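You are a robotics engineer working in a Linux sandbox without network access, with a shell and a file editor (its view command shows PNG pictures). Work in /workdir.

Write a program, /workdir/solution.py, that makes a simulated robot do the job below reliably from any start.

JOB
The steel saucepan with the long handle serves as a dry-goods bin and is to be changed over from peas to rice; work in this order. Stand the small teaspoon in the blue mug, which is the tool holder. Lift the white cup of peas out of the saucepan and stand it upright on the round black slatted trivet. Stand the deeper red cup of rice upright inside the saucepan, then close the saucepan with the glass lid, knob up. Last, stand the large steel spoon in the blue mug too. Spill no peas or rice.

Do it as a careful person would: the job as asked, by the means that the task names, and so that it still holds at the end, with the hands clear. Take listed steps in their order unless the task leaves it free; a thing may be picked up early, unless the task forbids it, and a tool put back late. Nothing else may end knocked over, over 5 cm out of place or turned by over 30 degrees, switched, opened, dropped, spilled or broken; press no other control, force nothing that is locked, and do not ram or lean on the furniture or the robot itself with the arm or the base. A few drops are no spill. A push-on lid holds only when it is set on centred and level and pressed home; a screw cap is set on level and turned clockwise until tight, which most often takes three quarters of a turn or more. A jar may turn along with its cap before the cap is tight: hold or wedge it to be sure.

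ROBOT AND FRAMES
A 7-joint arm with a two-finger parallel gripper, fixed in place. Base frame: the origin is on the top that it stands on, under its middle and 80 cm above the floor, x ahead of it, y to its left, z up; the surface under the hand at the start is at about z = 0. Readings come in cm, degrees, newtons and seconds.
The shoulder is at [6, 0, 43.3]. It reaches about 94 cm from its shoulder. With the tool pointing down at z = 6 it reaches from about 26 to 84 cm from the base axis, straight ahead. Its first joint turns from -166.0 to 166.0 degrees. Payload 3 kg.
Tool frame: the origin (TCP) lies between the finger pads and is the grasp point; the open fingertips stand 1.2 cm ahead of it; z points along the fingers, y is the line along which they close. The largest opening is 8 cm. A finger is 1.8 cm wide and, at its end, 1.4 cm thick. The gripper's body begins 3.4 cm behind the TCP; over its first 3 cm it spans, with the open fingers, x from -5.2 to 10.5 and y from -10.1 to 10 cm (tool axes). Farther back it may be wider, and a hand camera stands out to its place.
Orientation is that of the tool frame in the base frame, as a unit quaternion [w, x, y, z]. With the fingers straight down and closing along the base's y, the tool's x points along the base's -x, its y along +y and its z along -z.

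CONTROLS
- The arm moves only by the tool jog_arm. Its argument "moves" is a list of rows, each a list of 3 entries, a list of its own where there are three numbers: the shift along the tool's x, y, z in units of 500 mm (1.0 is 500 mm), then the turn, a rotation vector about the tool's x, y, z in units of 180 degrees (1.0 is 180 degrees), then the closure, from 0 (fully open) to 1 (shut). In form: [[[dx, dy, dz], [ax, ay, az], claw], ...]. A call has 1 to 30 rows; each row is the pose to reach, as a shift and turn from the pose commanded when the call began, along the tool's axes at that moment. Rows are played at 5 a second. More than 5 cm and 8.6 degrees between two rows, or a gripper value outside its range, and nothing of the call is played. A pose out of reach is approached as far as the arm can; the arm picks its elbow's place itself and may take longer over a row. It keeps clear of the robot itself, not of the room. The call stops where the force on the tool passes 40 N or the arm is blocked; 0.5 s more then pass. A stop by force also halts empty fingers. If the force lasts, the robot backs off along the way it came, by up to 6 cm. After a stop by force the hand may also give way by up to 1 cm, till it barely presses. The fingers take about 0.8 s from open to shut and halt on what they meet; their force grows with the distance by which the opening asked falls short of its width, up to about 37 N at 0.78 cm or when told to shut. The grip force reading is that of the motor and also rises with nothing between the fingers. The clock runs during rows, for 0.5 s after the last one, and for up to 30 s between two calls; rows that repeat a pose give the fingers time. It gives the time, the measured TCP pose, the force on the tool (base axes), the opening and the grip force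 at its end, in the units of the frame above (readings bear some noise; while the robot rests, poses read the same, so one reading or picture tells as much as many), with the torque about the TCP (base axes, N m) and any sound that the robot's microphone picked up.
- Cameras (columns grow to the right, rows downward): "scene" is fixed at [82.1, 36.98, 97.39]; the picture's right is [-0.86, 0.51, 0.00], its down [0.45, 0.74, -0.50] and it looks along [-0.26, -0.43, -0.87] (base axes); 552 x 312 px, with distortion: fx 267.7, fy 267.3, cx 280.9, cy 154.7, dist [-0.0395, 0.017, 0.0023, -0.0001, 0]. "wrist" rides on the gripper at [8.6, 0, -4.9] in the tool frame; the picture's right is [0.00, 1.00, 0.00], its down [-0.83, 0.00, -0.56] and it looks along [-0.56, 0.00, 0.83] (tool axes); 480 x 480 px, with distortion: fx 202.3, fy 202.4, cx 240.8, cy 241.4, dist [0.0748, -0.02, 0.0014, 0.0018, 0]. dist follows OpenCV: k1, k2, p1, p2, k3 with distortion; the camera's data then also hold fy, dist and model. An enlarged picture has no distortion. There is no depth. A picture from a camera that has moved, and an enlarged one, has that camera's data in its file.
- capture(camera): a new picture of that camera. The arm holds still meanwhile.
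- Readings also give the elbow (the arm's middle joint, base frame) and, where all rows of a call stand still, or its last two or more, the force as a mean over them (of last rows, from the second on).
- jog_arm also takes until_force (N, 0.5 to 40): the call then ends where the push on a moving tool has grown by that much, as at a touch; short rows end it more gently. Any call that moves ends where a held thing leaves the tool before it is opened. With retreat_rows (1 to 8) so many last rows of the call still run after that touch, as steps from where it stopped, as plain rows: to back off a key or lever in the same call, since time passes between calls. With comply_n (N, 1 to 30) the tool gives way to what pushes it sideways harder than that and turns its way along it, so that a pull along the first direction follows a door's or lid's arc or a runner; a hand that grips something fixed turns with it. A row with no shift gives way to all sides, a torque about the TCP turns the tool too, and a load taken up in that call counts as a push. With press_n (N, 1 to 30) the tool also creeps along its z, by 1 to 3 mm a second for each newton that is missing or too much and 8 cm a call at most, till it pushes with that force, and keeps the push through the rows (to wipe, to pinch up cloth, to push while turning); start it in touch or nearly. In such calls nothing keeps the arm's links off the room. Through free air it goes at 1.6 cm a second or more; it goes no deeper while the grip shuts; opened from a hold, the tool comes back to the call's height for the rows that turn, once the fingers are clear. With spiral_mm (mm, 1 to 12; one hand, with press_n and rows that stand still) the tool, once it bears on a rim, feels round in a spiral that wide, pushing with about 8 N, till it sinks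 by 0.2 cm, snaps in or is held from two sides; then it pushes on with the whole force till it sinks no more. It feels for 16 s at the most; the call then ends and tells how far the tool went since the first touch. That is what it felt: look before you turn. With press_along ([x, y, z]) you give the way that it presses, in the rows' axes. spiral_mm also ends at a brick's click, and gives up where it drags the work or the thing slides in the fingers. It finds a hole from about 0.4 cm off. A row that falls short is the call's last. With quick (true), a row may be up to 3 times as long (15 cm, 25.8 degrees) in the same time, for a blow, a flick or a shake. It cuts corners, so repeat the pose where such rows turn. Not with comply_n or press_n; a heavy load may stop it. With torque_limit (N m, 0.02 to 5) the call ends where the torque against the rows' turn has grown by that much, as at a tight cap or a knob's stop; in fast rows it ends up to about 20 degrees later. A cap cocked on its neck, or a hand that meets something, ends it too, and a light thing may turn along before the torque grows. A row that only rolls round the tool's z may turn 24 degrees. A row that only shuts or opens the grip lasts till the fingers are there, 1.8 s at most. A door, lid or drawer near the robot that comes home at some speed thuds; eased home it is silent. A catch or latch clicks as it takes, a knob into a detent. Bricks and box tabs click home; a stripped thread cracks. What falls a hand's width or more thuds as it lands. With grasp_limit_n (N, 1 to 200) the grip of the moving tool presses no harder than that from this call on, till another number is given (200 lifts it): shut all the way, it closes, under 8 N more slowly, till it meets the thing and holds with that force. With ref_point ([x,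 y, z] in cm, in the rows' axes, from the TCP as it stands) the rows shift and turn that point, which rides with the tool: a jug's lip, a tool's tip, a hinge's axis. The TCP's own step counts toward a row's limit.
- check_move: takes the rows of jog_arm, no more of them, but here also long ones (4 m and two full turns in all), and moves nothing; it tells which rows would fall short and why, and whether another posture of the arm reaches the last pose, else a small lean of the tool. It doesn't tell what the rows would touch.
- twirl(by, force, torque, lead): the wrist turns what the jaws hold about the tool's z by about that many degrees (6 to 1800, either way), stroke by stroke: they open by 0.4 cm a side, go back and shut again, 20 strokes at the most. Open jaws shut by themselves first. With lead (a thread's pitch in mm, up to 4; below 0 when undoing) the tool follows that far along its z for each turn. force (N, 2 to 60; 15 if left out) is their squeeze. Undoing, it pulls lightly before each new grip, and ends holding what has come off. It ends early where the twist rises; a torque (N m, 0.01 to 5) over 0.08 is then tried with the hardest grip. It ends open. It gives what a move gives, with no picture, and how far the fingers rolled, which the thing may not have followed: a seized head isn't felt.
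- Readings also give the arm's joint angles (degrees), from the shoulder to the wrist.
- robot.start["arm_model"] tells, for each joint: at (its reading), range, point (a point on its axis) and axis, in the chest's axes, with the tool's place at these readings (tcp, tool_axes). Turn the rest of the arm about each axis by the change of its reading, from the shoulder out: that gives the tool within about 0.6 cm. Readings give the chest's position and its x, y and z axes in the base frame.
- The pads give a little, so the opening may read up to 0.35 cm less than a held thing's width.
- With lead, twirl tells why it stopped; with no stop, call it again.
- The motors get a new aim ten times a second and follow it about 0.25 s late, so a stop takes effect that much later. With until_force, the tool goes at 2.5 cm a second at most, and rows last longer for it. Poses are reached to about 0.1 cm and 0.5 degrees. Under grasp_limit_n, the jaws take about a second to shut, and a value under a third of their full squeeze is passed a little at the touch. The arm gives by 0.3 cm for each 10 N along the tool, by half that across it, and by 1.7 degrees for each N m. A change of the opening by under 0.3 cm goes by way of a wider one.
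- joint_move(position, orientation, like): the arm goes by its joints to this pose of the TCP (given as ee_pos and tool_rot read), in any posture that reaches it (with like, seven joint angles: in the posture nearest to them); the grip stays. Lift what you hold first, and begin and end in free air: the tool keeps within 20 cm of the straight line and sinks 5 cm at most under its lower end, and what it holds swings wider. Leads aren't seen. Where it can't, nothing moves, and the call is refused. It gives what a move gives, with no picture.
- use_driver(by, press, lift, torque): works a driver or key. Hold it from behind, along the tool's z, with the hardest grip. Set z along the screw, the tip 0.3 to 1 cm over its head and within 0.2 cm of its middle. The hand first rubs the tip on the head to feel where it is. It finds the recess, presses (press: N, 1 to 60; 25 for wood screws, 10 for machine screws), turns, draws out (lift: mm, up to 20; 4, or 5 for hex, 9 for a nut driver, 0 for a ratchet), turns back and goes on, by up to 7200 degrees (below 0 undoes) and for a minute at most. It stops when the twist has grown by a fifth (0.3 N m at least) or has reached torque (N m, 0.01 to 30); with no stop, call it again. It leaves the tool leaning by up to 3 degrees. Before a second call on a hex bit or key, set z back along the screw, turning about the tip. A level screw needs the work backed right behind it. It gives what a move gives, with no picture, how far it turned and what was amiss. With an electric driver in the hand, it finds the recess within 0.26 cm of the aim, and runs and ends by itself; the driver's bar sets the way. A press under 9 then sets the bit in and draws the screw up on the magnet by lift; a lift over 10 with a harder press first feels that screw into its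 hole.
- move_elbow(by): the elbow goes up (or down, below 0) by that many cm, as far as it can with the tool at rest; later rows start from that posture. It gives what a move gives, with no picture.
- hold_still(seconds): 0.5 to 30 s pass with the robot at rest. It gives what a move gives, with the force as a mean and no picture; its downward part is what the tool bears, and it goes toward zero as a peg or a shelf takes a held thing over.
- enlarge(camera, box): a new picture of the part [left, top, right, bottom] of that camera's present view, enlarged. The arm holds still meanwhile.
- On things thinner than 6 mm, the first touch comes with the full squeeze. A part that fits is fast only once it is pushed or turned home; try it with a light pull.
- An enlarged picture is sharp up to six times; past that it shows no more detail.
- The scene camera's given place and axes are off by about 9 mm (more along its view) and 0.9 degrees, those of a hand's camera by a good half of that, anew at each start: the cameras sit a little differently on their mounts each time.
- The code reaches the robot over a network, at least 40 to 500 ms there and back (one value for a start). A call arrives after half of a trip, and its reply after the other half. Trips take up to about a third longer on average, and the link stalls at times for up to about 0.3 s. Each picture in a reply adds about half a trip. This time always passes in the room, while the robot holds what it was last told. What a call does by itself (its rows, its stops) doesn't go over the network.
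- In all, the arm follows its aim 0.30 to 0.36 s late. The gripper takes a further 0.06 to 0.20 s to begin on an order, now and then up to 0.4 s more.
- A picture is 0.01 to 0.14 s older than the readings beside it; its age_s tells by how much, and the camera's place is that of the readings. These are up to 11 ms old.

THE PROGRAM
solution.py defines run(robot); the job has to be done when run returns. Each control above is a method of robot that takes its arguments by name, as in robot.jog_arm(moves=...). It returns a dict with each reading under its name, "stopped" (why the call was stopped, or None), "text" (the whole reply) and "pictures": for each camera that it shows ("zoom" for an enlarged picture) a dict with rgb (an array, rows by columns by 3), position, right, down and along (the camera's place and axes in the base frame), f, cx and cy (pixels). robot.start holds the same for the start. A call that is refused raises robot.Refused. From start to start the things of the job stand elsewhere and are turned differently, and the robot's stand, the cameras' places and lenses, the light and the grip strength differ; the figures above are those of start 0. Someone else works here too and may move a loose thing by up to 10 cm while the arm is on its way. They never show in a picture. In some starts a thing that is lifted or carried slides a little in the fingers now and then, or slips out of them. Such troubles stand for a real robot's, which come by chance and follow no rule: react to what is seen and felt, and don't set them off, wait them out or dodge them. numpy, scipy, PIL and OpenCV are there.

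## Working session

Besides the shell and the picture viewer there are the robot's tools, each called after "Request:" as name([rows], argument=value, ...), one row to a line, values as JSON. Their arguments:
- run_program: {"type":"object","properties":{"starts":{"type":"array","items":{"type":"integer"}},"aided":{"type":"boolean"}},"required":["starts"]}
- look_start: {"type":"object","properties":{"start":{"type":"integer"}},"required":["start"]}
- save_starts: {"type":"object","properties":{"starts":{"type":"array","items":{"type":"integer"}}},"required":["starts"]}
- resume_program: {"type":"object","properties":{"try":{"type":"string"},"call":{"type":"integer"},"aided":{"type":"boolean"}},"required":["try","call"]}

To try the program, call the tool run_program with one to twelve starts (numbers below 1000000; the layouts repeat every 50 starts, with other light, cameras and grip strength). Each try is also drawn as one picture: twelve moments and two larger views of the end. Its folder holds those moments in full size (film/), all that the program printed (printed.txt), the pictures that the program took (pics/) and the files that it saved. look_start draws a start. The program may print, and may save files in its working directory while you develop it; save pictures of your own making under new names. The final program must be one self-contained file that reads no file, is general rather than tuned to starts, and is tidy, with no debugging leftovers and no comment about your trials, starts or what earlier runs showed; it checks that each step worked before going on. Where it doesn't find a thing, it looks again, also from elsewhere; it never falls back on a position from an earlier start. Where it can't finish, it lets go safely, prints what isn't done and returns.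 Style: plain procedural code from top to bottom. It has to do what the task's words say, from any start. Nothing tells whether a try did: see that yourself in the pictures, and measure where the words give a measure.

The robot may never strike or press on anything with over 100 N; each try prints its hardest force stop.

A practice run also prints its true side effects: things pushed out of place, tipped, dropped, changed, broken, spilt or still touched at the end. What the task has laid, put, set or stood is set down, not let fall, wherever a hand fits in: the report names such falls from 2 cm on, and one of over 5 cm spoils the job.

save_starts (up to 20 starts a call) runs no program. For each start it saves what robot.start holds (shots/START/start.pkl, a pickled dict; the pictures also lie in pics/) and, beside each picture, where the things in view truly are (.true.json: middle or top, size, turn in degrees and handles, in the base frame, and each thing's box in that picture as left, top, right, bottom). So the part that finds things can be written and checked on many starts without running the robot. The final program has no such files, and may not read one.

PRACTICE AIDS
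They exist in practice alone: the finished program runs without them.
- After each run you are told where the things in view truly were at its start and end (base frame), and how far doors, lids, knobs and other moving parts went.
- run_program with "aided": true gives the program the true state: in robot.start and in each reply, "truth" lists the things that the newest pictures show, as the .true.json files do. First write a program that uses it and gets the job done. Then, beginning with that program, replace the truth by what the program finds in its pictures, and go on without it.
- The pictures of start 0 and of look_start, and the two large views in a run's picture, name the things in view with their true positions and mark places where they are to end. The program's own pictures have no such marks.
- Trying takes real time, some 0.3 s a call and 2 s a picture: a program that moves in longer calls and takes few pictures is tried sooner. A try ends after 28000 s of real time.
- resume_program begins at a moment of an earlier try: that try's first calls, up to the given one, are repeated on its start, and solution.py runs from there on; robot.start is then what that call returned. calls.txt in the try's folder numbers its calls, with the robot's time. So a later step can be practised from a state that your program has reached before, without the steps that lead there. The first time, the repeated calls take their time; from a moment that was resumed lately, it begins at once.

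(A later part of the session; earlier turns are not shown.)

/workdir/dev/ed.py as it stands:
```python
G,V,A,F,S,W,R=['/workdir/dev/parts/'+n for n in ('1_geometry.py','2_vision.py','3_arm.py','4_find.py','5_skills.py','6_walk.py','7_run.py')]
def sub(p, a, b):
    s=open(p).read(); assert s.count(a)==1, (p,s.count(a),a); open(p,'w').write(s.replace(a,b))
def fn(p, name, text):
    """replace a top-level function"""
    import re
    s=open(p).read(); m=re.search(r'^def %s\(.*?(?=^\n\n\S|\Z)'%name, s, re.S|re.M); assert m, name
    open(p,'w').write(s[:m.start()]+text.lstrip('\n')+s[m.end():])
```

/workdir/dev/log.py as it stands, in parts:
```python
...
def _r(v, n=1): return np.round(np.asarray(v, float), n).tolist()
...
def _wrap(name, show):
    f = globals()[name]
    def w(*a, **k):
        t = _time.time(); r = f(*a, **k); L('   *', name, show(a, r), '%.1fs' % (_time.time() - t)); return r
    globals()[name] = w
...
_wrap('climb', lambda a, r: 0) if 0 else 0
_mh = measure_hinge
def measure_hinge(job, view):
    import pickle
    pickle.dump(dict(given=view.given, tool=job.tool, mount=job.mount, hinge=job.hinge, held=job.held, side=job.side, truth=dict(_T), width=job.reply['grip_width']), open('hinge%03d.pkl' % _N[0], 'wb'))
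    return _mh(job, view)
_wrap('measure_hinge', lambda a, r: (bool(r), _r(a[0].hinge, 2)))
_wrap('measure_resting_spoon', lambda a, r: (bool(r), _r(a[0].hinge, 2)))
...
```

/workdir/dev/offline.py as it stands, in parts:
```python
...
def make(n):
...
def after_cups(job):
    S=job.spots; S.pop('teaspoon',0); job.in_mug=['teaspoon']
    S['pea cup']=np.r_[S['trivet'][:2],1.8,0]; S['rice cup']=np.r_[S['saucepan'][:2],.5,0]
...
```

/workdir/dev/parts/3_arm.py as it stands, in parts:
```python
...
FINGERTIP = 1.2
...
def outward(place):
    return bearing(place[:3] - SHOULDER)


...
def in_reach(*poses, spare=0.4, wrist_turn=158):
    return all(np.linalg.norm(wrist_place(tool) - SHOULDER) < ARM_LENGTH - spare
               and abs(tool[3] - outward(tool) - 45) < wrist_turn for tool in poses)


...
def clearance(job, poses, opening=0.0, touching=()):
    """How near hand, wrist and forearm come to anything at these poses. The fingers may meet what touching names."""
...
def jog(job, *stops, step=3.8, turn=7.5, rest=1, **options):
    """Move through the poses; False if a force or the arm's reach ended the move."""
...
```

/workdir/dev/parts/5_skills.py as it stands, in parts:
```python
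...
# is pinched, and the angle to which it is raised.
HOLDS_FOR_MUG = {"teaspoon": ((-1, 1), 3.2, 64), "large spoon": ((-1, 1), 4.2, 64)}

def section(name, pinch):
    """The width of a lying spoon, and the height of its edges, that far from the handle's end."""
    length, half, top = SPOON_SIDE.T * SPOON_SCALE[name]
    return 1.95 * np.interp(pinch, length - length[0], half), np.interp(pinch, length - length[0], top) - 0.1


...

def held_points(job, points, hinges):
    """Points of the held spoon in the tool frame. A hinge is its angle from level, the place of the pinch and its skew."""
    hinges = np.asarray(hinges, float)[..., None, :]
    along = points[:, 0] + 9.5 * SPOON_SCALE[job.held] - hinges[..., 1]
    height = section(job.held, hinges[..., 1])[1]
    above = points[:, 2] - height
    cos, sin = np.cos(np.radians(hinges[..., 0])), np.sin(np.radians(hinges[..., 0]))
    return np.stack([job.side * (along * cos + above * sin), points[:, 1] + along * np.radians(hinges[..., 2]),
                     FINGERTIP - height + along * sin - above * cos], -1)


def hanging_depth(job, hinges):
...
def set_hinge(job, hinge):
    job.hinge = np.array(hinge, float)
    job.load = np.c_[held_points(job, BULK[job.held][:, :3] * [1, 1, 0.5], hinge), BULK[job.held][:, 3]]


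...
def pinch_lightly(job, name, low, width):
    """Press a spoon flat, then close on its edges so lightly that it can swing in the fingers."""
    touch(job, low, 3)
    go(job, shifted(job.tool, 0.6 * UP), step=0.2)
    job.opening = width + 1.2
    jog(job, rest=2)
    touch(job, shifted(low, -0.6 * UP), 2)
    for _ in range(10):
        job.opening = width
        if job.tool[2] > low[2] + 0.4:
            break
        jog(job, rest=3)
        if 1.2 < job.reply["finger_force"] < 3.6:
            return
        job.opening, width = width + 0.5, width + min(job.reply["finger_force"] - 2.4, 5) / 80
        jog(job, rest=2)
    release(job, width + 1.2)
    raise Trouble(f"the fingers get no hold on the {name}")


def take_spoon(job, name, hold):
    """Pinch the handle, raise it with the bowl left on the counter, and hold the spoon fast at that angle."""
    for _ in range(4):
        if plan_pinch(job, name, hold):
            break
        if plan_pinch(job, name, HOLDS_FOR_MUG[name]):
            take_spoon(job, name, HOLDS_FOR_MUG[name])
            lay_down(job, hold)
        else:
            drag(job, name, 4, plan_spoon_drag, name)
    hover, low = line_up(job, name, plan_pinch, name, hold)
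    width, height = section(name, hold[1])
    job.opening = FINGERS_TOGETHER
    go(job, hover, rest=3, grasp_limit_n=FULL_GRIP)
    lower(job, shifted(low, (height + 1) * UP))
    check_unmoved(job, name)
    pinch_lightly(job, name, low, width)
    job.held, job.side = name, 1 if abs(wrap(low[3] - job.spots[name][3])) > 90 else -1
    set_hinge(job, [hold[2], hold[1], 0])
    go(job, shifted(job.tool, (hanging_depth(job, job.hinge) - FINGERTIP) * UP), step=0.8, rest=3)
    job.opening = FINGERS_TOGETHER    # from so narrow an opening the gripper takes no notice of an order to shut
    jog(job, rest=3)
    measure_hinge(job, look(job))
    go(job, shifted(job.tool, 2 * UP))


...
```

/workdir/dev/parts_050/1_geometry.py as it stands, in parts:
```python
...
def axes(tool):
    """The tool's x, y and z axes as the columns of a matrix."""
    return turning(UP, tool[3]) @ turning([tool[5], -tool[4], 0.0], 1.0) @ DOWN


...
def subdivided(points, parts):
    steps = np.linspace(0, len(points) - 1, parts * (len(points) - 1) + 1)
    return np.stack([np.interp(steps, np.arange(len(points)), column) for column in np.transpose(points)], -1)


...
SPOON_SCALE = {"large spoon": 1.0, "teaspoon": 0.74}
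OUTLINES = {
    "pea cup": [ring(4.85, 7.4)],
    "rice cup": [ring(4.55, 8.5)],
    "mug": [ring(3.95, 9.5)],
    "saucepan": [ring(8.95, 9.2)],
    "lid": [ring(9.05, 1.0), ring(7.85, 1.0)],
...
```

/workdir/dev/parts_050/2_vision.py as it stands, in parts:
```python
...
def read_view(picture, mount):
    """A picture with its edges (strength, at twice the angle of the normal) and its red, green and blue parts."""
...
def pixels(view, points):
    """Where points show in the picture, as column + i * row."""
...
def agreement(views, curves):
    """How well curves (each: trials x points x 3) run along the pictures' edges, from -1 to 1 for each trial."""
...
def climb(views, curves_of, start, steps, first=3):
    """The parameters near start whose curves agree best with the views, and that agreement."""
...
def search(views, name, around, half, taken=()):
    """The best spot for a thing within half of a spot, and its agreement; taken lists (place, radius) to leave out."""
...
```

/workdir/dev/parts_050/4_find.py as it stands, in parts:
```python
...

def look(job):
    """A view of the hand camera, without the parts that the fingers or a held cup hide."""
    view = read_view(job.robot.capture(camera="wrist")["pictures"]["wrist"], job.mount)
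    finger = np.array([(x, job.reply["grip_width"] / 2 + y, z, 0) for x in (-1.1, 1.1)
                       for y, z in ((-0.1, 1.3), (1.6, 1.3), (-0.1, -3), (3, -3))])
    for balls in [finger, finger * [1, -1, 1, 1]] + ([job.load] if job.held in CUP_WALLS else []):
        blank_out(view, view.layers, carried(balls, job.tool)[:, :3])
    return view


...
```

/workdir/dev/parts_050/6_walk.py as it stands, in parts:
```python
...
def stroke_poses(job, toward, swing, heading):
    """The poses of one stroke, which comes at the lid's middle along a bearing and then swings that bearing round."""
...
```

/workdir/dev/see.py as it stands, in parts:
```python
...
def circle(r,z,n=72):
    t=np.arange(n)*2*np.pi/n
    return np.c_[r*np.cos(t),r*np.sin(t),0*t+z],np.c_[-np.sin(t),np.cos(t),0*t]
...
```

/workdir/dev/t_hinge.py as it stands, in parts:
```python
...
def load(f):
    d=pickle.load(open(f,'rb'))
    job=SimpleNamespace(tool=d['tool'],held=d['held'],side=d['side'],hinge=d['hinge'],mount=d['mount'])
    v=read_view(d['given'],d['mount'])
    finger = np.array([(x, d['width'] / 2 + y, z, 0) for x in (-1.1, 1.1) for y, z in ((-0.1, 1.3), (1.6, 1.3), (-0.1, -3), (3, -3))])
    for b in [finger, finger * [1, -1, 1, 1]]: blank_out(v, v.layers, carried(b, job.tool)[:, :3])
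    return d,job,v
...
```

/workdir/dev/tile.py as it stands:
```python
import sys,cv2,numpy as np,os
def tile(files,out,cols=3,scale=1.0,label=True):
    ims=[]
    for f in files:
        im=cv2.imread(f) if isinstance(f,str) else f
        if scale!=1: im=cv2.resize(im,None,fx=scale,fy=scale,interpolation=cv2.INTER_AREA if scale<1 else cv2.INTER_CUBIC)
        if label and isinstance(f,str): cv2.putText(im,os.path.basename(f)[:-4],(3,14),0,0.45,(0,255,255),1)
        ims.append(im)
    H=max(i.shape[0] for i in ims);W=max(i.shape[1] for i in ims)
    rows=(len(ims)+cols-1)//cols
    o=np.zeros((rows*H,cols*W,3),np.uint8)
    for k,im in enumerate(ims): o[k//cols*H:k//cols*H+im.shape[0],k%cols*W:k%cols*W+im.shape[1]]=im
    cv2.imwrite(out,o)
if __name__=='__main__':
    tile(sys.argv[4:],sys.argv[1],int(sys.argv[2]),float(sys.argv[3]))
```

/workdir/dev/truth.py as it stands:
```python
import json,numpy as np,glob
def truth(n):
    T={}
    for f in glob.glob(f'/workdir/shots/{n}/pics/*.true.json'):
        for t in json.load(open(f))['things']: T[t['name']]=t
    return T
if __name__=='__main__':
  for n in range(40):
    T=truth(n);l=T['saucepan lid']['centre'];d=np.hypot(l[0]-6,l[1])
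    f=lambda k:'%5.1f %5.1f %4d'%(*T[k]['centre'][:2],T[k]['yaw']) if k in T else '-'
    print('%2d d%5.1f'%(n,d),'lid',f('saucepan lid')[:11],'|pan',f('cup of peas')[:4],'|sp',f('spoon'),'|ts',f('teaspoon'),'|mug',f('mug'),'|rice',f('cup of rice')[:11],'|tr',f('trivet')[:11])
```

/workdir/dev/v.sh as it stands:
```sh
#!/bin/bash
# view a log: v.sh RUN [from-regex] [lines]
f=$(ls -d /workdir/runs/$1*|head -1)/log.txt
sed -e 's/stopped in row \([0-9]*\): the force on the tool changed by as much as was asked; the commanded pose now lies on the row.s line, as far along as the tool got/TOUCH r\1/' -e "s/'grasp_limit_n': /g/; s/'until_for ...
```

View /tmp/a.png

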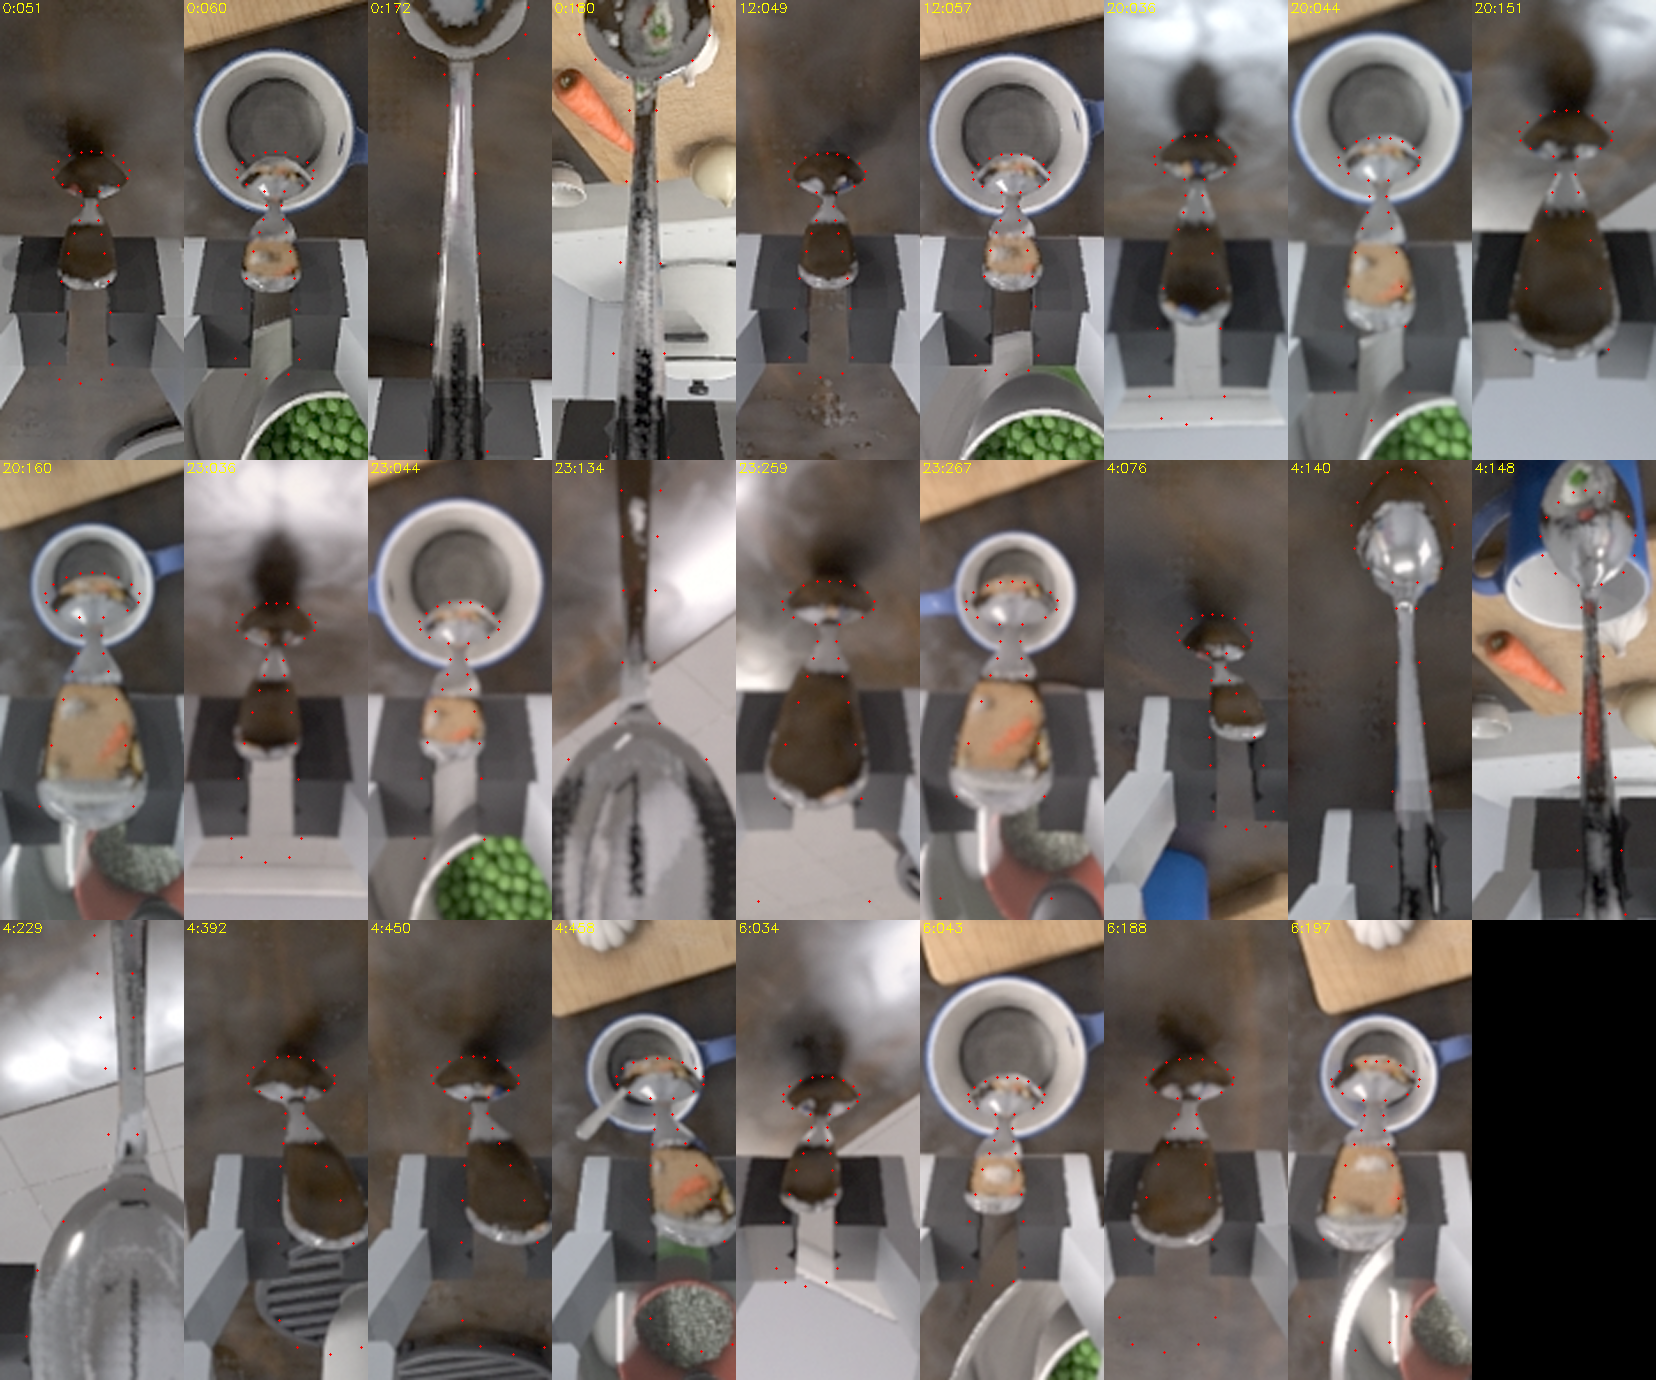

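```bash
cd /workdir; cat > /tmp/h2.py <<'E'
import sys; sys.path.insert(0,'/workdir/dev')
from t_hinge import *
for f in sorted(glob.glob('runs/050_*/hinge*.pkl')):
    d,job,v=load(f)
    if job.hinge[0]<0: continue
    job.hinge=np.array([62,3.2 if job.held=='teaspoon' else 4.2,0]); frame=axes(job.tool); out=[]
    for dp,sc,sl in ((0,1,slice(27,70)),(-.4,1,slice(27,70)),(-.4,.95,slice(27,70)),(-.4,.95,slice(21,76))):
        edge=OUTLINES[job.held][0][sl]*[1,sc,1]
        cur=lambda h:[job.tool[:3]+held_points(job,edge,h)@frame.T]
        h,s=climb([v],cur,job.hinge+[0,dp,0],(1,0,.15),28)
        tr=np.array([(a,job.hinge[1]+dp,k) for a in np.arange(30,95,.5) for k in np.arange(-4,4,.15) if abs(a-h[0])>5])
        out.append('%5.1f %4.1f s%.2f/%.2f'%(h[0],h[2],s,agreement([v],cur(tr)).max()))
    print(f[14:-4].ljust(12),job.held[:3],'%2d'%job.side,' | '.join(out))
E
python /tmp/h2.py
```

```text
0/hinge051   tea -1  61.8  0.1 s0.30/0.22 |  61.4  0.2 s0.30/0.22 |  62.0  0.1 s0.31/0.22 |  62.0  0.1 s0.33/0.21
0/hinge060   tea -1  60.1  0.5 s0.41/0.39 |  81.6 -0.4 s0.40/0.38 |  60.1  0.2 s0.44/0.37 |  60.1  0.3 s0.37/0.25
0/hinge172   lar  1  60.1  0.2 s0.45/0.14 |  62.8 -0.1 s0.39/0.15 |  61.2  0.2 s0.38/0.14 |  61.2  0.2 s0.41/0.22
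0/hinge180   lar  1  52.6  0.3 s0.46/0.29 |  54.0  0.4 s0.46/0.44 |  53.5  0.4 s0.46/0.42 |  62.1  0.5 s0.45/0.39
12/hinge049  tea -1  63.9  0.4 s0.27/0.22 |  62.9  0.5 s0.28/0.23 |  63.0  0.3 s0.29/0.24 |  63.0  0.5 s0.28/0.18
12/hinge057  tea -1  81.4 -0.2 s0.43/0.33 |  80.6 -0.3 s0.43/0.34 |  80.6 -0.0 s0.39/0.35 |  61.8  0.6 s0.37/0.27
20/hinge036  tea -1  64.0  1.0 s0.33/0.29 |  63.6  0.6 s0.33/0.27 |  63.6  0.6 s0.33/0.31 |  64.1  0.9 s0.29/0.21
20/hinge044  tea -1  64.0  1.1 s0.43/0.40 |  63.2  1.1 s0.42/0.40 |  80.6 -0.7 s0.39/0.40 |  62.1  0.9 s0.37/0.29
20/hinge151  lar -1  63.0  0.2 s0.34/0.26 |  62.4  0.2 s0.35/0.26 |  62.4  0.1 s0.34/0.27 |  62.4  0.1 s0.30/0.20
20/hinge160  lar -1  71.0  2.2 s0.41/0.40 |  71.1 -2.4 s0.42/0.36 |  71.5 -2.6 s0.42/0.36 |  71.2 -2.6 s0.33/0.28
23/hinge036  tea -1  79.9 -0.2 s0.27/0.23 |  78.8 -0.1 s0.27/0.24 |  78.8  0.2 s0.30/0.24 |  47.0 -1.1 s0.26/0.24
23/hinge044  tea -1  63.9  0.6 s0.41/0.40 |  63.2  0.4 s0.41/0.38 |  63.4  0.4 s0.44/0.37 |  63.2  0.4 s0.39/0.25
23/hinge259  lar -1  59.1 -0.3 s0.29/0.27 |  58.9  0.4 s0.29/0.27 |  59.0 -0.0 s0.30/0.29 |  63.9  0.5 s0.24/0.21
23/hinge267  lar -1  73.8  0.6 s0.40/0.40 |  71.1 -2.2 s0.39/0.38 |  64.1  0.5 s0.39/0.40 |  71.2 -2.5 s0.31/0.29
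4/hinge076   tea -1  61.6  0.8 s0.26/0.22 |  61.5  1.1 s0.27/0.24 |  61.5  0.9 s0.30/0.24 |  61.6  0.7 s0.28/0.20
4/hinge140   tea  1  69.9  0.6 s0.42/0.22 |  73.0 -0.5 s0.43/0.25 |  72.8 -0.6 s0.52/0.25 |  72.8 -0.3 s0.51/0.29
4/hinge148   tea  1  63.0 -0.1 s0.42/0.25 |  65.2 -0.3 s0.40/0.29 |  64.6 -0.1 s0.41/0.33 |  64.6 -0.1 s0.41/0.37
4/hinge392   lar -1  63.0  0.4 s0.32/0.31 |  62.6  0.3 s0.30/0.30 |  58.8 -1.5 s0.28/0.32 |  62.6  0.5 s0.29/0.25
4/hinge450   lar -1  63.2  0.4 s0.31/0.26 |  62.9  0.3 s0.31/0.27 |  62.9  0.2 s0.32/0.29 |  62.9  0.4 s0.33/0.24
4/hinge458   lar -1  73.5 -3.0 s0.42/0.37 |  72.9 -3.4 s0.43/0.39 |  73.1 -3.4 s0.42/0.40 |  51.0 -1.7 s0.32/0.31
6/hinge034   tea -1  63.4  0.6 s0.35/0.32 |  62.6  0.7 s0.36/0.31 |  64.0  0.1 s0.37/0.32 |  64.0  0.2 s0.34/0.22
6/hinge043   tea -1  81.6  0.3 s0.42/0.37 |  80.9  0.0 s0.40/0.36 |  81.0  0.1 s0.38/0.37 |  64.0 -0.1 s0.34/0.26
6/hinge188   lar -1  63.6  0.3 s0.38/0.31 |  63.1  0.1 s0.38/0.35 |  63.1  0.2 s0.37/0.38 |  63.1  0.4 s0.37/0.24
6/hinge197   lar -1  71.2  3.0 s0.43/0.34 |  70.6  3.1 s0.43/0.35 |  70.6  2.8 s0.43/0.38 |  70.5  2.7 s0.32/0.28
```

```bash
cd /workdir; python - <<'E'
import glob,re,ast
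for f in sorted(glob.glob('runs/0[45][089]_*/log.txt')):
    last=None
    for l in open(f):
        if '* plan_into_mug [[' in l: last=ast.literal_eval(l.split('plan_into_mug ')[1].rsplit(' ',1)[0])[-1]
        if 'touch<stand_spoon' in l and 'stopped' in l:
            z=float(re.search(r'\[([-\d.]+), ([-\d.]+), ([-\d.]+)\] F',l).group(3)); print(f[5:-8],last[2],round(z-last[2],2),end=' | ')
E
echo; grep -n "plan_stroke\|check \|measure_rest" runs/050_start4/log.txt | cut -c1-260 | head -20; cat dev/slips.sh dev/q.sh
```

```text
049_start1 12.2 -0.92 | 049_start1 16.0 0.15 | 049_start19 12.2 0.45 | 049_start19 16.0 0.27 | 049_start31 12.2 0.47 | 049_start31 16.6 4.29 | 049_start31 16.0 0.64 | 050_start0 12.2 0.43 | 050_start0 16.8 -0.28 | 050_start12 12.2 0.42 | 050_start20 12.2 0.25 | 050_start20 16.0 0.56 | 050_start23 12.2 0.35 | 050_start23 16.0 0.52 | 050_start4 11.4 0.6 | 050_start4 16.0 0.57 | 050_start6 12.2 0.17 | 050_start6 16.0 0.41 | 
283:   * measure_resting_spoon (True, [-67.15, 15.9, -1.31]) 0.0s
285:   * plan_stroke None 9.8s
299:   * measure_resting_spoon (True, [-66.99, 16.01, -0.81]) 0.0s
301:   * plan_stroke (-55, 28, -20, array([104.1,  -0.6,   0. ])) 1.0s
311:   * measure_resting_spoon (True, [-66.73, 16.01, -0.81]) 0.0s
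313:   * plan_stroke (-70, 28, -20, array([101.2,  -2.9,   0. ])) 1.2s
323:   * measure_resting_spoon (True, [-67.26, 15.99, -0.5]) 0.0s
325:   * plan_stroke (-80, 18, -25, array([99.2, -4.1,  0. ])) 2.1s
335:   * measure_resting_spoon (True, [-67.57, 15.96, -0.5]) 0.0s
337:   * plan_stroke (15, -28, -20, array([100. ,   0.1,   0. ])) 2.7s
347:   * measure_resting_spoon (True, [-66.79, 15.98, -0.57]) 0.0s
349:   * plan_stroke (-80, 28, -30, array([96.4, -2.2,  0. ])) 0.7s
359:   * measure_resting_spoon (True, [-66.7, 16.03, -0.19]) 0.0s
#!/bin/bash
for r in "$@"; do echo "== $r"; /workdir/dev/v.sh $r read_survey 3000 260 | grep -E '^[0-9]* (grip<pinch|pinch_lightly.* f[0-9]|take_spoon<[a-z_]* \[)|left the tool|its limit' | sed -E 's/ F \[[^]]*\]//; s/; the commanded pose is now the measured one//; s/stopped in//; s/<[a-z_]*//; s/the held thing //; s/\(the readings.*stop\)//; s/ \[[-0-9.]*,[-0-9.]*,/ [z /' | cut -c1-130; done
#!/bin/bash
# compact view of a log: q.sh RUN [from-regex] [lines] [width]
/workdir/dev/v.sh "$1" "${2:-read_survey}" 2000 ${4:-170} | grep -v -E 'plan_.*\[\[|check \[|move_elbow$|^[0-9]* (travel|withdraw|back_off|pinch_lightly)[^(JO]*$' | sed -E 's/ F \[[^]]*\]//; s/<[a-z_]*//; s/ [0-9.]*s$//; s/stopped in row [0-9]*: //; s/; the commanded pose is now the measured one//' | head -${3:-70}
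```

```bash
cd /workdir; sed -n 268,302p runs/050_start4/log.txt | cut -c1-200; grep -n -B9 -A6 "touch<stand_spoon" runs/049_start1/log.txt | head -18 | cut -c1-200
```

```text
   * measure_hinge (True, [-67.0, 16.26, -3.0]) 0.2s
230 take_spoon<walk_lid  [60.12, 10.92, 16.33] F [-0.8, -0.4, -0.7] w 3.9      spoon([58.6,6.7,11.7],70.0,44)
   * plan_wait_at_lid [[78.2, 7.9, 7.2, 171.6, -45.0, -0.0]] 0.4s
232 travel<line_up  [77.23, 8.15, 19.41] F [0.3, -0.5, -0.5] w 3.85      spoon([83.5,6.6,18.8],166.0,3)
233 travel<line_up  [78.08, 7.74, 12.11] F [0.0, -0.3, -0.8] w 3.85  J[39, 67, -46, 100, -36, -23, -100]    spoon([84.5,6.7,11.7],171.0,2)
234 move_elbow
235 capture
   * search ('lid', [106.28, 2.8, 0.0, 0.0], 0.64) 0.0s
   * plan_wait_at_lid [[78.2, 7.8, 7.2, 171.6, -45.0, -0.0]] 0.5s
237 travel<line_up  [78.25, 7.77, 12.27] F [0.1, -0.4, 0.1] w 3.85      spoon([84.7,6.7,11.9],171.0,1)
238 walk_lid<fetch_lid  [78.23, 7.94, 7.25] F [-0.1, -0.2, -0.8] w 3.85      spoon([84.6,6.9,6.9],171.0,1)
239 grip<walk_lid {'grasp_limit_n': 1} [78.24, 7.93, 7.22] F [-0.2, 0.1, 0.3] w 3.94 f3.8     spoon([84.0,7.0,4.5],170.0,24)
240 walk_lid<fetch_lid  [78.27, 7.8, 7.19] F [-1.0, 1.1, 0.0] w 3.94 f3.7     spoon([84.0,6.8,4.4],170.0,24)
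241 grip<walk_lid {'grasp_limit_n': 200} [78.27, 7.8, 7.18] F [-0.3, -0.4, -0.5] w 3.86     
242 capture
   * measure_resting_spoon (True, [-67.15, 15.9, -1.31]) 0.0s
   * search ('lid', [106.28, 2.8, 0.0, 0.0], 0.66) 0.1s
   * plan_stroke None 9.8s
243 back_off  [78.27, 7.84, 13.21] F [-0.7, -0.1, -0.7] w 3.86      spoon([84.1,6.8,10.5],170.0,24)
   * plan_lid_drag None 0.0s
   * plan_wait_at_lid [[78.4, 7.3, 7.1, 171.6, -45.0, -0.0]] 0.4s
245 travel<line_up  [78.45, 7.29, 12.15] F [0.9, -0.2, 0.1] w 3.86      spoon([84.2,6.3,9.4],170.0,24)
246 capture
   * search ('lid', [106.26, 2.8, 0.0, 0.0], 0.69) 0.1s
   * plan_wait_at_lid [[78.4, 7.3, 7.1, 171.6, -45.0, -0.0]] 2.2s
248 travel<line_up  [78.4, 7.2, 12.02] F [0.1, -0.1, -0.1] w 3.86     
249 walk_lid<fetch_lid  [78.39, 7.29, 7.0] F [0.0, 1.3, 0.7] w 3.86      spoon([84.2,6.3,4.1],171.0,21)
250 grip<walk_lid {'grasp_limit_n': 1} [78.37, 7.25, 6.93] F [-0.9, -0.1, 0.3] w 3.92 f4.1    
251 walk_lid<fetch_lid  [78.5, 7.32, 7.1] F [0.5, 0.0, -0.4] w 3.92 f4.9    
252 grip<walk_lid {'grasp_limit_n': 200} [78.51, 7.32, 7.14] F [-0.3, 0.0, 0.2] w 3.85     
253 capture
   * measure_resting_spoon (True, [-66.99, 16.01, -0.81]) 0.0s
   * search ('lid', [106.26, 2.8, 0.0, 0.0], 0.67) 0.1s
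   * plan_stroke (-55, 28, -20, array([104.1,  -0.6,   0. ])) 1.0s
255 walk_lid<fetch_lid  [85.98, 16.74, 9.11] F [-0.2, 0.2, -1.7] w 3.85      spoon([91.6,14.8,6.1],161.0,22)
55-47 move_elbow
56-48 capture
57-   * search ('mug', [74.96, -21.0, 0.0, 272.0], 0.8) 0.0s
58-   * plan_into_mug [[72.0, -20.1, 23.2, 163.1, -38.7, 0.0], [72.0, -20.1, 12.2, 163.1, -38.7, 0.0]] 0.7s
59-50 travel<line_up  [72.04, -20.02, 23.25] F [0.1, -0.2, -0.7] w 0.69 f23.3     teaspoon([73.5,-20.5,19.6],-18.0,99)
60-51 capture
61-   * measure_hinge (False, [64.0, 3.2, 0.0]) 0.0s
62-   * plan_into_mug [[72.0, -20.1, 23.2, 163.1, -38.7, 0.0], [72.0, -20.1, 12.2, 163.1, -38.7, 0.0]] 0.7s
63-53 stand_spoon  [72.02, -20.12, 23.1] F [-1.0, 0.3, 0.2] w 0.69 f23.0    
64:54 touch<stand_spoon {'until_force': 2} [71.94, -20.16, 15.18] F [-0.3, -0.2, 0.3] w 0.69 f23.6     teaspoon([73.4,-20.6,11.5],-16.0,98)
65:55 touch<stand_spoon {'until_force': 2} [72.09, -20.06, 11.28] F [0.5, -0.2, 0.7] w 0.69 f23.0  stopped in row 13: the force on the tool changed by as much as was asked; the commanded pose now lies
66-56 capture
67-   * search ('mug', [74.89, -21.05, 0.0, 272.0], 0.71) 0.0s
68-57 release<stand_spoon {'grasp_limit_n': 200} [72.09, -20.06, 11.28] F [0.8, 0.2, 0.3] w 2.99      teaspoon([72.4,-20.2,7.4],-17.0,109)
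69-58 withdraw<stand_spoon  [69.67, -19.28, 14.36] F [0.1, 0.2, 0.3] w 2.99     
70-59 withdraw<stand_spoon  [69.75, -19.38, 22.52] F [0.4, -0.1, -0.3] w 7.96     
71-60 capture
--
```

```bash
cd /workdir; python - <<'E'
import sys; sys.path.insert(0,'dev')
from ed import *
fn(S,'held_points','''def held_points(job, points, hinges):
    """Points of the held spoon in the tool frame. A hinge is its angle from level, the place of the pinch and its skew."""
    angle, pinch, skew = np.moveaxis(np.asarray(hinges, float)[..., None, :], -1, 0)
    pivot = 0.9 * (angle > 0)    # a handle, being wider towards its end, turns about that edge of the pads
    along = points[:, 0] + 9.5 * SPOON_SCALE[job.held] - pinch + pivot
    height = section(job.held, pinch - pivot)[1]
    above = points[:, 2] - height
    cos, sin = np.cos(np.radians(angle)), np.sin(np.radians(angle))
    return np.stack([job.side * (along * cos + above * sin - pivot), points[:, 1] + along * np.radians(skew),
                     FINGERTIP - height + along * sin - above * cos], -1)
''')
sub(S,'((-1, 1), 3.2, 64), "large spoon": ((-1, 1), 4.2, 64)','((-1, 1), 3.2, 58), "large spoon": ((-1, 1), 4.2, 58)')
E
cat > /tmp/h2.py <<'E'
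import sys; sys.path.insert(0,'/workdir/dev')
from t_hinge import *
ims=[]
for f in sorted(glob.glob('runs/050_*/hinge*.pkl')):
    d,job,v=load(f)
    if job.hinge[0]<0: continue
    v=read_view(d['given'],d['mount'])
    job.hinge=np.array([58,3.2 if job.held=='teaspoon' else 4.2,0]); frame=axes(job.tool); out=[]
    O=OUTLINES[job.held][0]
    end=np.vstack([O[-9:-1],O[:9]])
    for edges in ([O],[end,O[27:70]],[end],[subdivided(end,2),O[21:76]]):
        cur=lambda h:[job.tool[:3]+held_points(job,e,h)@frame.T for e in edges]
        tr=np.array(list(product(np.arange(35,95,.7),job.hinge[1]+np.arange(-1.2,.9,.15),np.arange(-1.5,1.6,.5))))
        sc=agreement([v],cur(tr)); h=tr[sc.argmax()]
        out.append('%5.1f %4.1f %4.1f s%.2f/%.2f'%(*h,sc.max(),sc[abs(tr[:,0]-h[0])>6].max()))
    print(f[14:-4].ljust(12),job.held[:3],'%2d'%job.side,' | '.join(out))
    im=(255*(d['given']['rgb'][:,:,::-1]/255.)**0.7).astype(np.uint8).copy()
    at=pixels(v,job.tool[:3]+held_points(job,O,job.hinge)@axes(job.tool).T)
    cx,cy=240,int(np.clip(at.imag.mean(),100,380))
    im=cv2.resize(im[cy-80:cy+80,cx-40:cx+40],None,fx=2.3,fy=2.3,interpolation=cv2.INTER_CUBIC)
    for a in at[::2]: cv2.circle(im,(int((a.real-cx+40.5)*2.3),int((a.imag-cy+80.5)*2.3)),1,(0,0,255),-1)
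    ims.append(im)
tile(ims[::2]+ims[3:4],'/tmp/a.png',7)
E
python /tmp/h2.py
```

```text
0/hinge051   tea -1  56.7  3.0  0.0 s0.32/0.19 |  56.7  3.0  0.0 s0.32/0.24 |  56.7  3.3 -1.5 s0.58/0.58 |  56.7  2.9  0.0 s0.35/0.24
0/hinge060   tea -1  56.0  3.6  0.0 s0.33/0.25 |  75.6  2.6 -0.5 s0.43/0.36 |  58.8  3.3 -1.0 s0.67/0.58 |  75.6  2.6 -0.5 s0.40/0.33
0/hinge172   lar  1  58.1  4.3  0.0 s0.49/0.40 |  58.8  4.2  0.0 s0.41/0.23 |  54.6  3.9 -1.0 s0.28/0.27 |  58.8  4.2  0.0 s0.39/0.23
0/hinge180   lar  1  60.2  3.9  0.5 s0.41/0.36 |  52.5  3.8  0.5 s0.43/0.41 |  51.8  3.8 -0.5 s0.52/0.49 |  60.2  3.9  0.5 s0.41/0.39
12/hinge049  tea -1  57.4  3.0  1.0 s0.25/0.12 |  58.1  3.0  0.5 s0.23/0.19 |  65.1  2.9 -1.5 s0.54/0.52 |  57.4  3.0  1.0 s0.25/0.20
12/hinge057  tea -1  74.9  2.6 -0.5 s0.26/0.25 |  74.9  2.6 -0.5 s0.46/0.34 |  59.5  3.3 -1.5 s0.65/0.63 |  74.9  2.6 -0.5 s0.40/0.32
20/hinge036  tea -1  59.5  3.3  1.0 s0.25/0.15 |  59.5  3.3  0.5 s0.30/0.24 |  94.5  2.3 -1.5 s0.41/0.40 |  54.6  3.6 -0.5 s0.28/0.25
20/hinge044  tea -1  57.4  3.3  1.0 s0.21/0.21 |  74.9  2.9 -0.5 s0.37/0.31 |  86.8  2.3 -1.5 s0.44/0.42 |  74.9  2.5 -1.0 s0.30/0.25
20/hinge151  lar -1  58.8  3.9  0.0 s0.35/0.22 |  58.8  3.9  0.0 s0.35/0.24 |  65.1  3.6  0.0 s0.59/0.54 |  58.8  3.9  0.0 s0.35/0.25
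20/hinge160  lar -1  55.3  4.2  1.5 s0.23/0.20 |  70.7  5.1  0.5 s0.38/0.27 |  56.7  4.5 -1.5 s0.50/0.47 |  70.7  5.1  0.0 s0.27/0.22
23/hinge036  tea -1  58.1  3.0  0.0 s0.30/0.15 |  58.1  3.0  0.0 s0.27/0.24 |  59.5  2.9 -1.0 s0.53/0.52 |  57.4  3.0  0.0 s0.30/0.27
23/hinge044  tea -1  57.4  3.3  0.0 s0.28/0.23 |  74.9  2.6 -0.5 s0.41/0.32 |  63.0  3.0 -1.0 s0.47/0.47 |  74.9  2.6 -0.5 s0.35/0.29
23/hinge259  lar -1  56.0  4.2 -1.0 s0.29/0.14 |  56.0  4.2 -1.0 s0.36/0.28 |  63.0  3.8  0.0 s0.60/0.49 |  56.0  4.2 -1.0 s0.34/0.26
23/hinge267  lar -1  56.7  4.6 -1.0 s0.23/0.21 |  67.2  3.3 -1.5 s0.35/0.32 |  59.5  4.3 -1.0 s0.61/0.47 |  67.2  3.9 -1.5 s0.29/0.27
4/hinge076   tea -1  56.7  3.3  0.5 s0.32/0.23 |  36.4  3.2  1.0 s0.32/0.32 |  54.6  3.5  1.0 s0.62/0.54 |  56.0  3.3  0.5 s0.36/0.31
4/hinge140   tea  1  68.6  3.3  0.0 s0.43/0.37 |  67.2  3.6 -0.5 s0.42/0.38 |  90.3  3.8  0.0 s0.49/0.44 |  67.2  3.6 -0.5 s0.42/0.32
4/hinge148   tea  1  58.1  3.8 -0.5 s0.43/0.35 |  58.1  3.8  0.0 s0.46/0.33 |  42.0  4.1 -1.5 s0.52/0.52 |  58.1  3.8 -0.5 s0.45/0.34
4/hinge392   lar -1  56.0  3.3  1.5 s0.29/0.12 |  56.0  4.3 -1.5 s0.35/0.17 |  56.7  4.6 -1.0 s0.59/0.51 |  56.0  4.3 -1.0 s0.34/0.16
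4/hinge450   lar -1  55.3  3.0  1.0 s0.28/0.12 |  55.3  4.6 -0.5 s0.28/0.16 |  58.1  4.3 -1.5 s0.54/0.43 |  56.0  4.6  0.0 s0.30/0.17
4/hinge458   lar -1  56.7  4.6  0.0 s0.29/0.22 |  66.5  3.8 -1.0 s0.38/0.30 |  59.5  4.3 -1.0 s0.52/0.47 |  60.9  4.2 -1.5 s0.34/0.31
6/hinge034   tea -1  58.8  3.2  0.0 s0.35/0.20 |  58.8  3.2  0.0 s0.36/0.30 |  63.7  2.9 -1.0 s0.49/0.49 |  58.8  3.2  0.0 s0.36/0.29
6/hinge043   tea -1  58.1  3.8  0.0 s0.32/0.26 |  75.6  2.8 -0.5 s0.45/0.34 |  61.6  3.5 -0.5 s0.71/0.65 |  75.6  2.8 -0.5 s0.41/0.35
6/hinge188   lar -1  60.2  4.2  0.5 s0.31/0.17 |  60.2  4.2  0.5 s0.32/0.27 |  66.5  3.6 -1.5 s0.61/0.59 |  60.2  4.0  0.5 s0.33/0.27
6/hinge197   lar -1  59.5  4.5 -0.5 s0.25/0.21 |  59.5  4.5 -0.5 s0.39/0.38 |  63.0  4.2 -0.5 s0.54/0.46 |  69.3  3.8  0.0 s0.34/0.32
```

View /tmp/a.png

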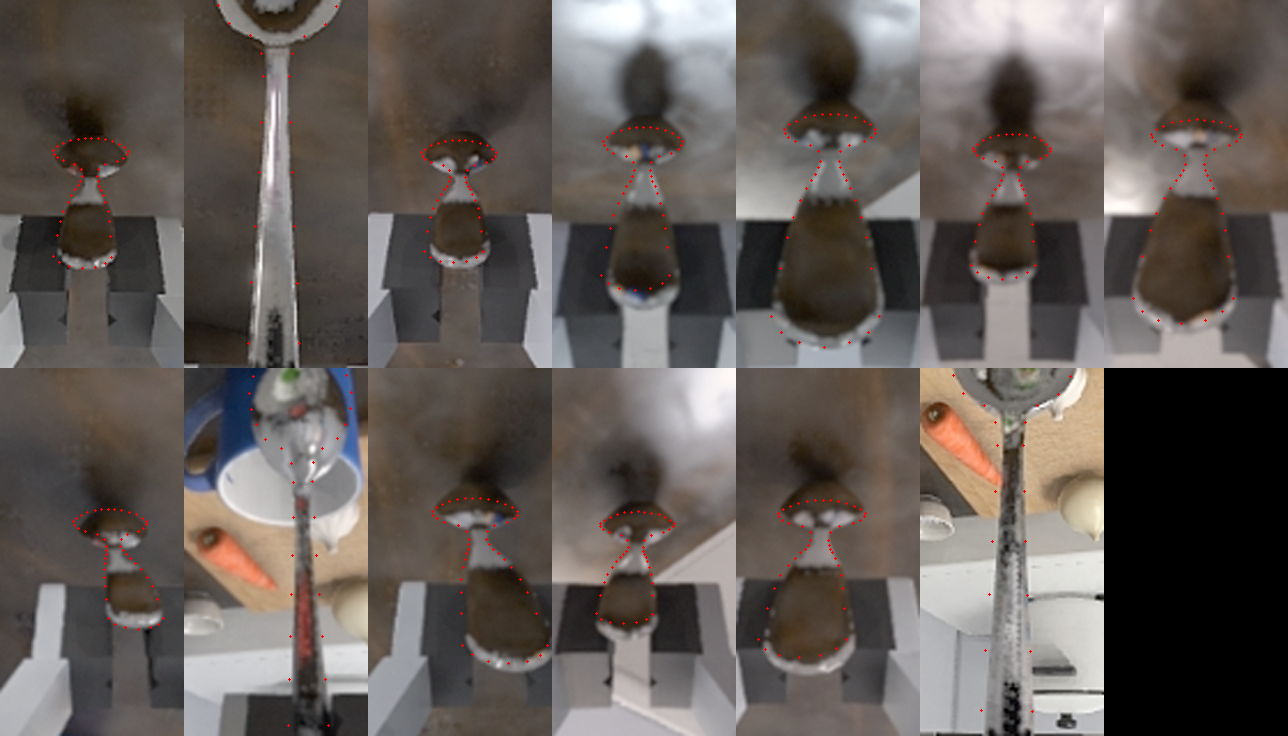

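```bash
cd /workdir; python - <<'E'
import sys; sys.path.insert(0,'dev')
from ed import *
fn(S,'measure_hinge','''def measure_hinge(job):
    """See how the handle sits in the fingers, and note it if that is clearly not as it was."""
    hinges = np.array(list(product(np.arange(30, 100, 0.7), np.arange(1, 5.5, 0.15), np.arange(-1.5, 1.6, 0.5))))
    scores = agreement([snapshot(job)], [job.tool[:3] + held_points(job, OUTLINES[job.held][0], hinges) @ axes(job.tool).T])
    unchanged = np.all(abs(hinges - job.hinge)[:, :2] < (4, 0.5), 1)
    if scores.max() > max(0.15, scores[unchanged].max()) + 0.07:
        set_hinge(job, hinges[scores.argmax()])
''')
sub(S,'''    jog(job, rest=3)
    measure_hinge(job, look(job))
''','''    jog(job, rest=3)
''')
sub(S,"    measure_hinge(job, look(job))\n    poses = plan_into_mug","    measure_hinge(job)\n    poses = plan_into_mug")
sub(F,'''def look(job):
    """A view of the hand camera, without the parts that the fingers or a held cup hide."""
    view = read_view(job.robot.capture(camera="wrist")["pictures"]["wrist"], job.mount)
''','''def snapshot(job):
    return read_view(job.robot.capture(camera="wrist")["pictures"]["wrist"], job.mount)


def look(job):
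    """A view of the hand camera, without the parts that the fingers or a held cup hide."""
    view = snapshot(job)
''')
s=open('dev/log.py').read()
a=s.index('_mh = measure_hinge'); b=s.index("_wrap('measure_hinge'")
s=s[:a]+s[b:]
s=s.replace("_wrap('measure_hinge', lambda a, r: (bool(r), _r(a[0].hinge, 2)))","_wrap('measure_hinge', lambda a, r: _r(a[0].hinge, 2))")
open('dev/log.py','w').write(s)
E
cat > /tmp/p.py <<'E'
import sys; sys.path.insert(0,'/workdir/dev')
from offline import *
job=make(4); after_cups(job); job.held='large spoon'; job.side=-1
for h in ([-67.15, 15.9, -1.31],[-66.99, 16.01, -0.81],[-67,15.7,0],[-67,15.7,1.3],[-67,15.7,-2]):
    set_hinge(job,h); ahead=outward(job.spots['lid'])
    P=stroke_poses(job,ahead-55,28,ahead-20)
    print(h,[round(clearance(job,[p],4),2) for p in P],in_reach(*P[2:5:2],spare=.1,wrist_turn=175), P[4].round(1))
E
python /tmp/p.py
```

```text
[-67.15, 15.9, -1.31] [np.float64(5.32), np.float64(4.55), np.float64(4.55), np.float64(3.09), np.float64(0.48), np.float64(0.48), np.float64(0.48), np.float64(0.48), np.float64(3.09), np.float64(4.55), np.float64(4.55), np.float64(5.82)] True [ 87.8  15.2   5.6 186.2 -36.4  36. ]
[-66.99, 16.01, -0.81] [np.float64(5.35), np.float64(4.58), np.float64(4.58), np.float64(3.16), np.float64(0.58), np.float64(0.58), np.float64(0.58), np.float64(0.58), np.float64(3.16), np.float64(4.58), np.float64(4.58), np.float64(5.86)] True [ 87.7  15.1   5.7 186.2 -36.4  36. ]
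[-67, 15.7, 0] [np.float64(5.25), np.float64(4.49), np.float64(4.49), np.float64(3.14), np.float64(0.61), np.float64(0.61), np.float64(0.61), np.float64(0.61), np.float64(3.14), np.float64(4.49), np.float64(4.49), np.float64(5.74)] True [ 88.   14.9   5.7 186.2 -36.4  36. ]
[-67, 15.7, 1.3] [np.float64(5.25), np.float64(4.49), np.float64(4.49), np.float64(3.24), np.float64(0.8), np.float64(0.8), np.float64(0.8), np.float64(0.8), np.float64(3.24), np.float64(4.49), np.float64(4.49), np.float64(5.74)] True [ 88.   14.7   5.9 186.2 -36.4  36. ]
[-67, 15.7, -2] [np.float64(5.25), np.float64(4.49), np.float64(4.49), np.float64(2.98), np.float64(0.32), np.float64(0.32), np.float64(0.32), np.float64(0.32), np.float64(2.98), np.float64(4.49), np.float64(4.49), np.float64(5.74)] True [ 88.   15.3   5.4 186.2 -36.4  36. ]
```

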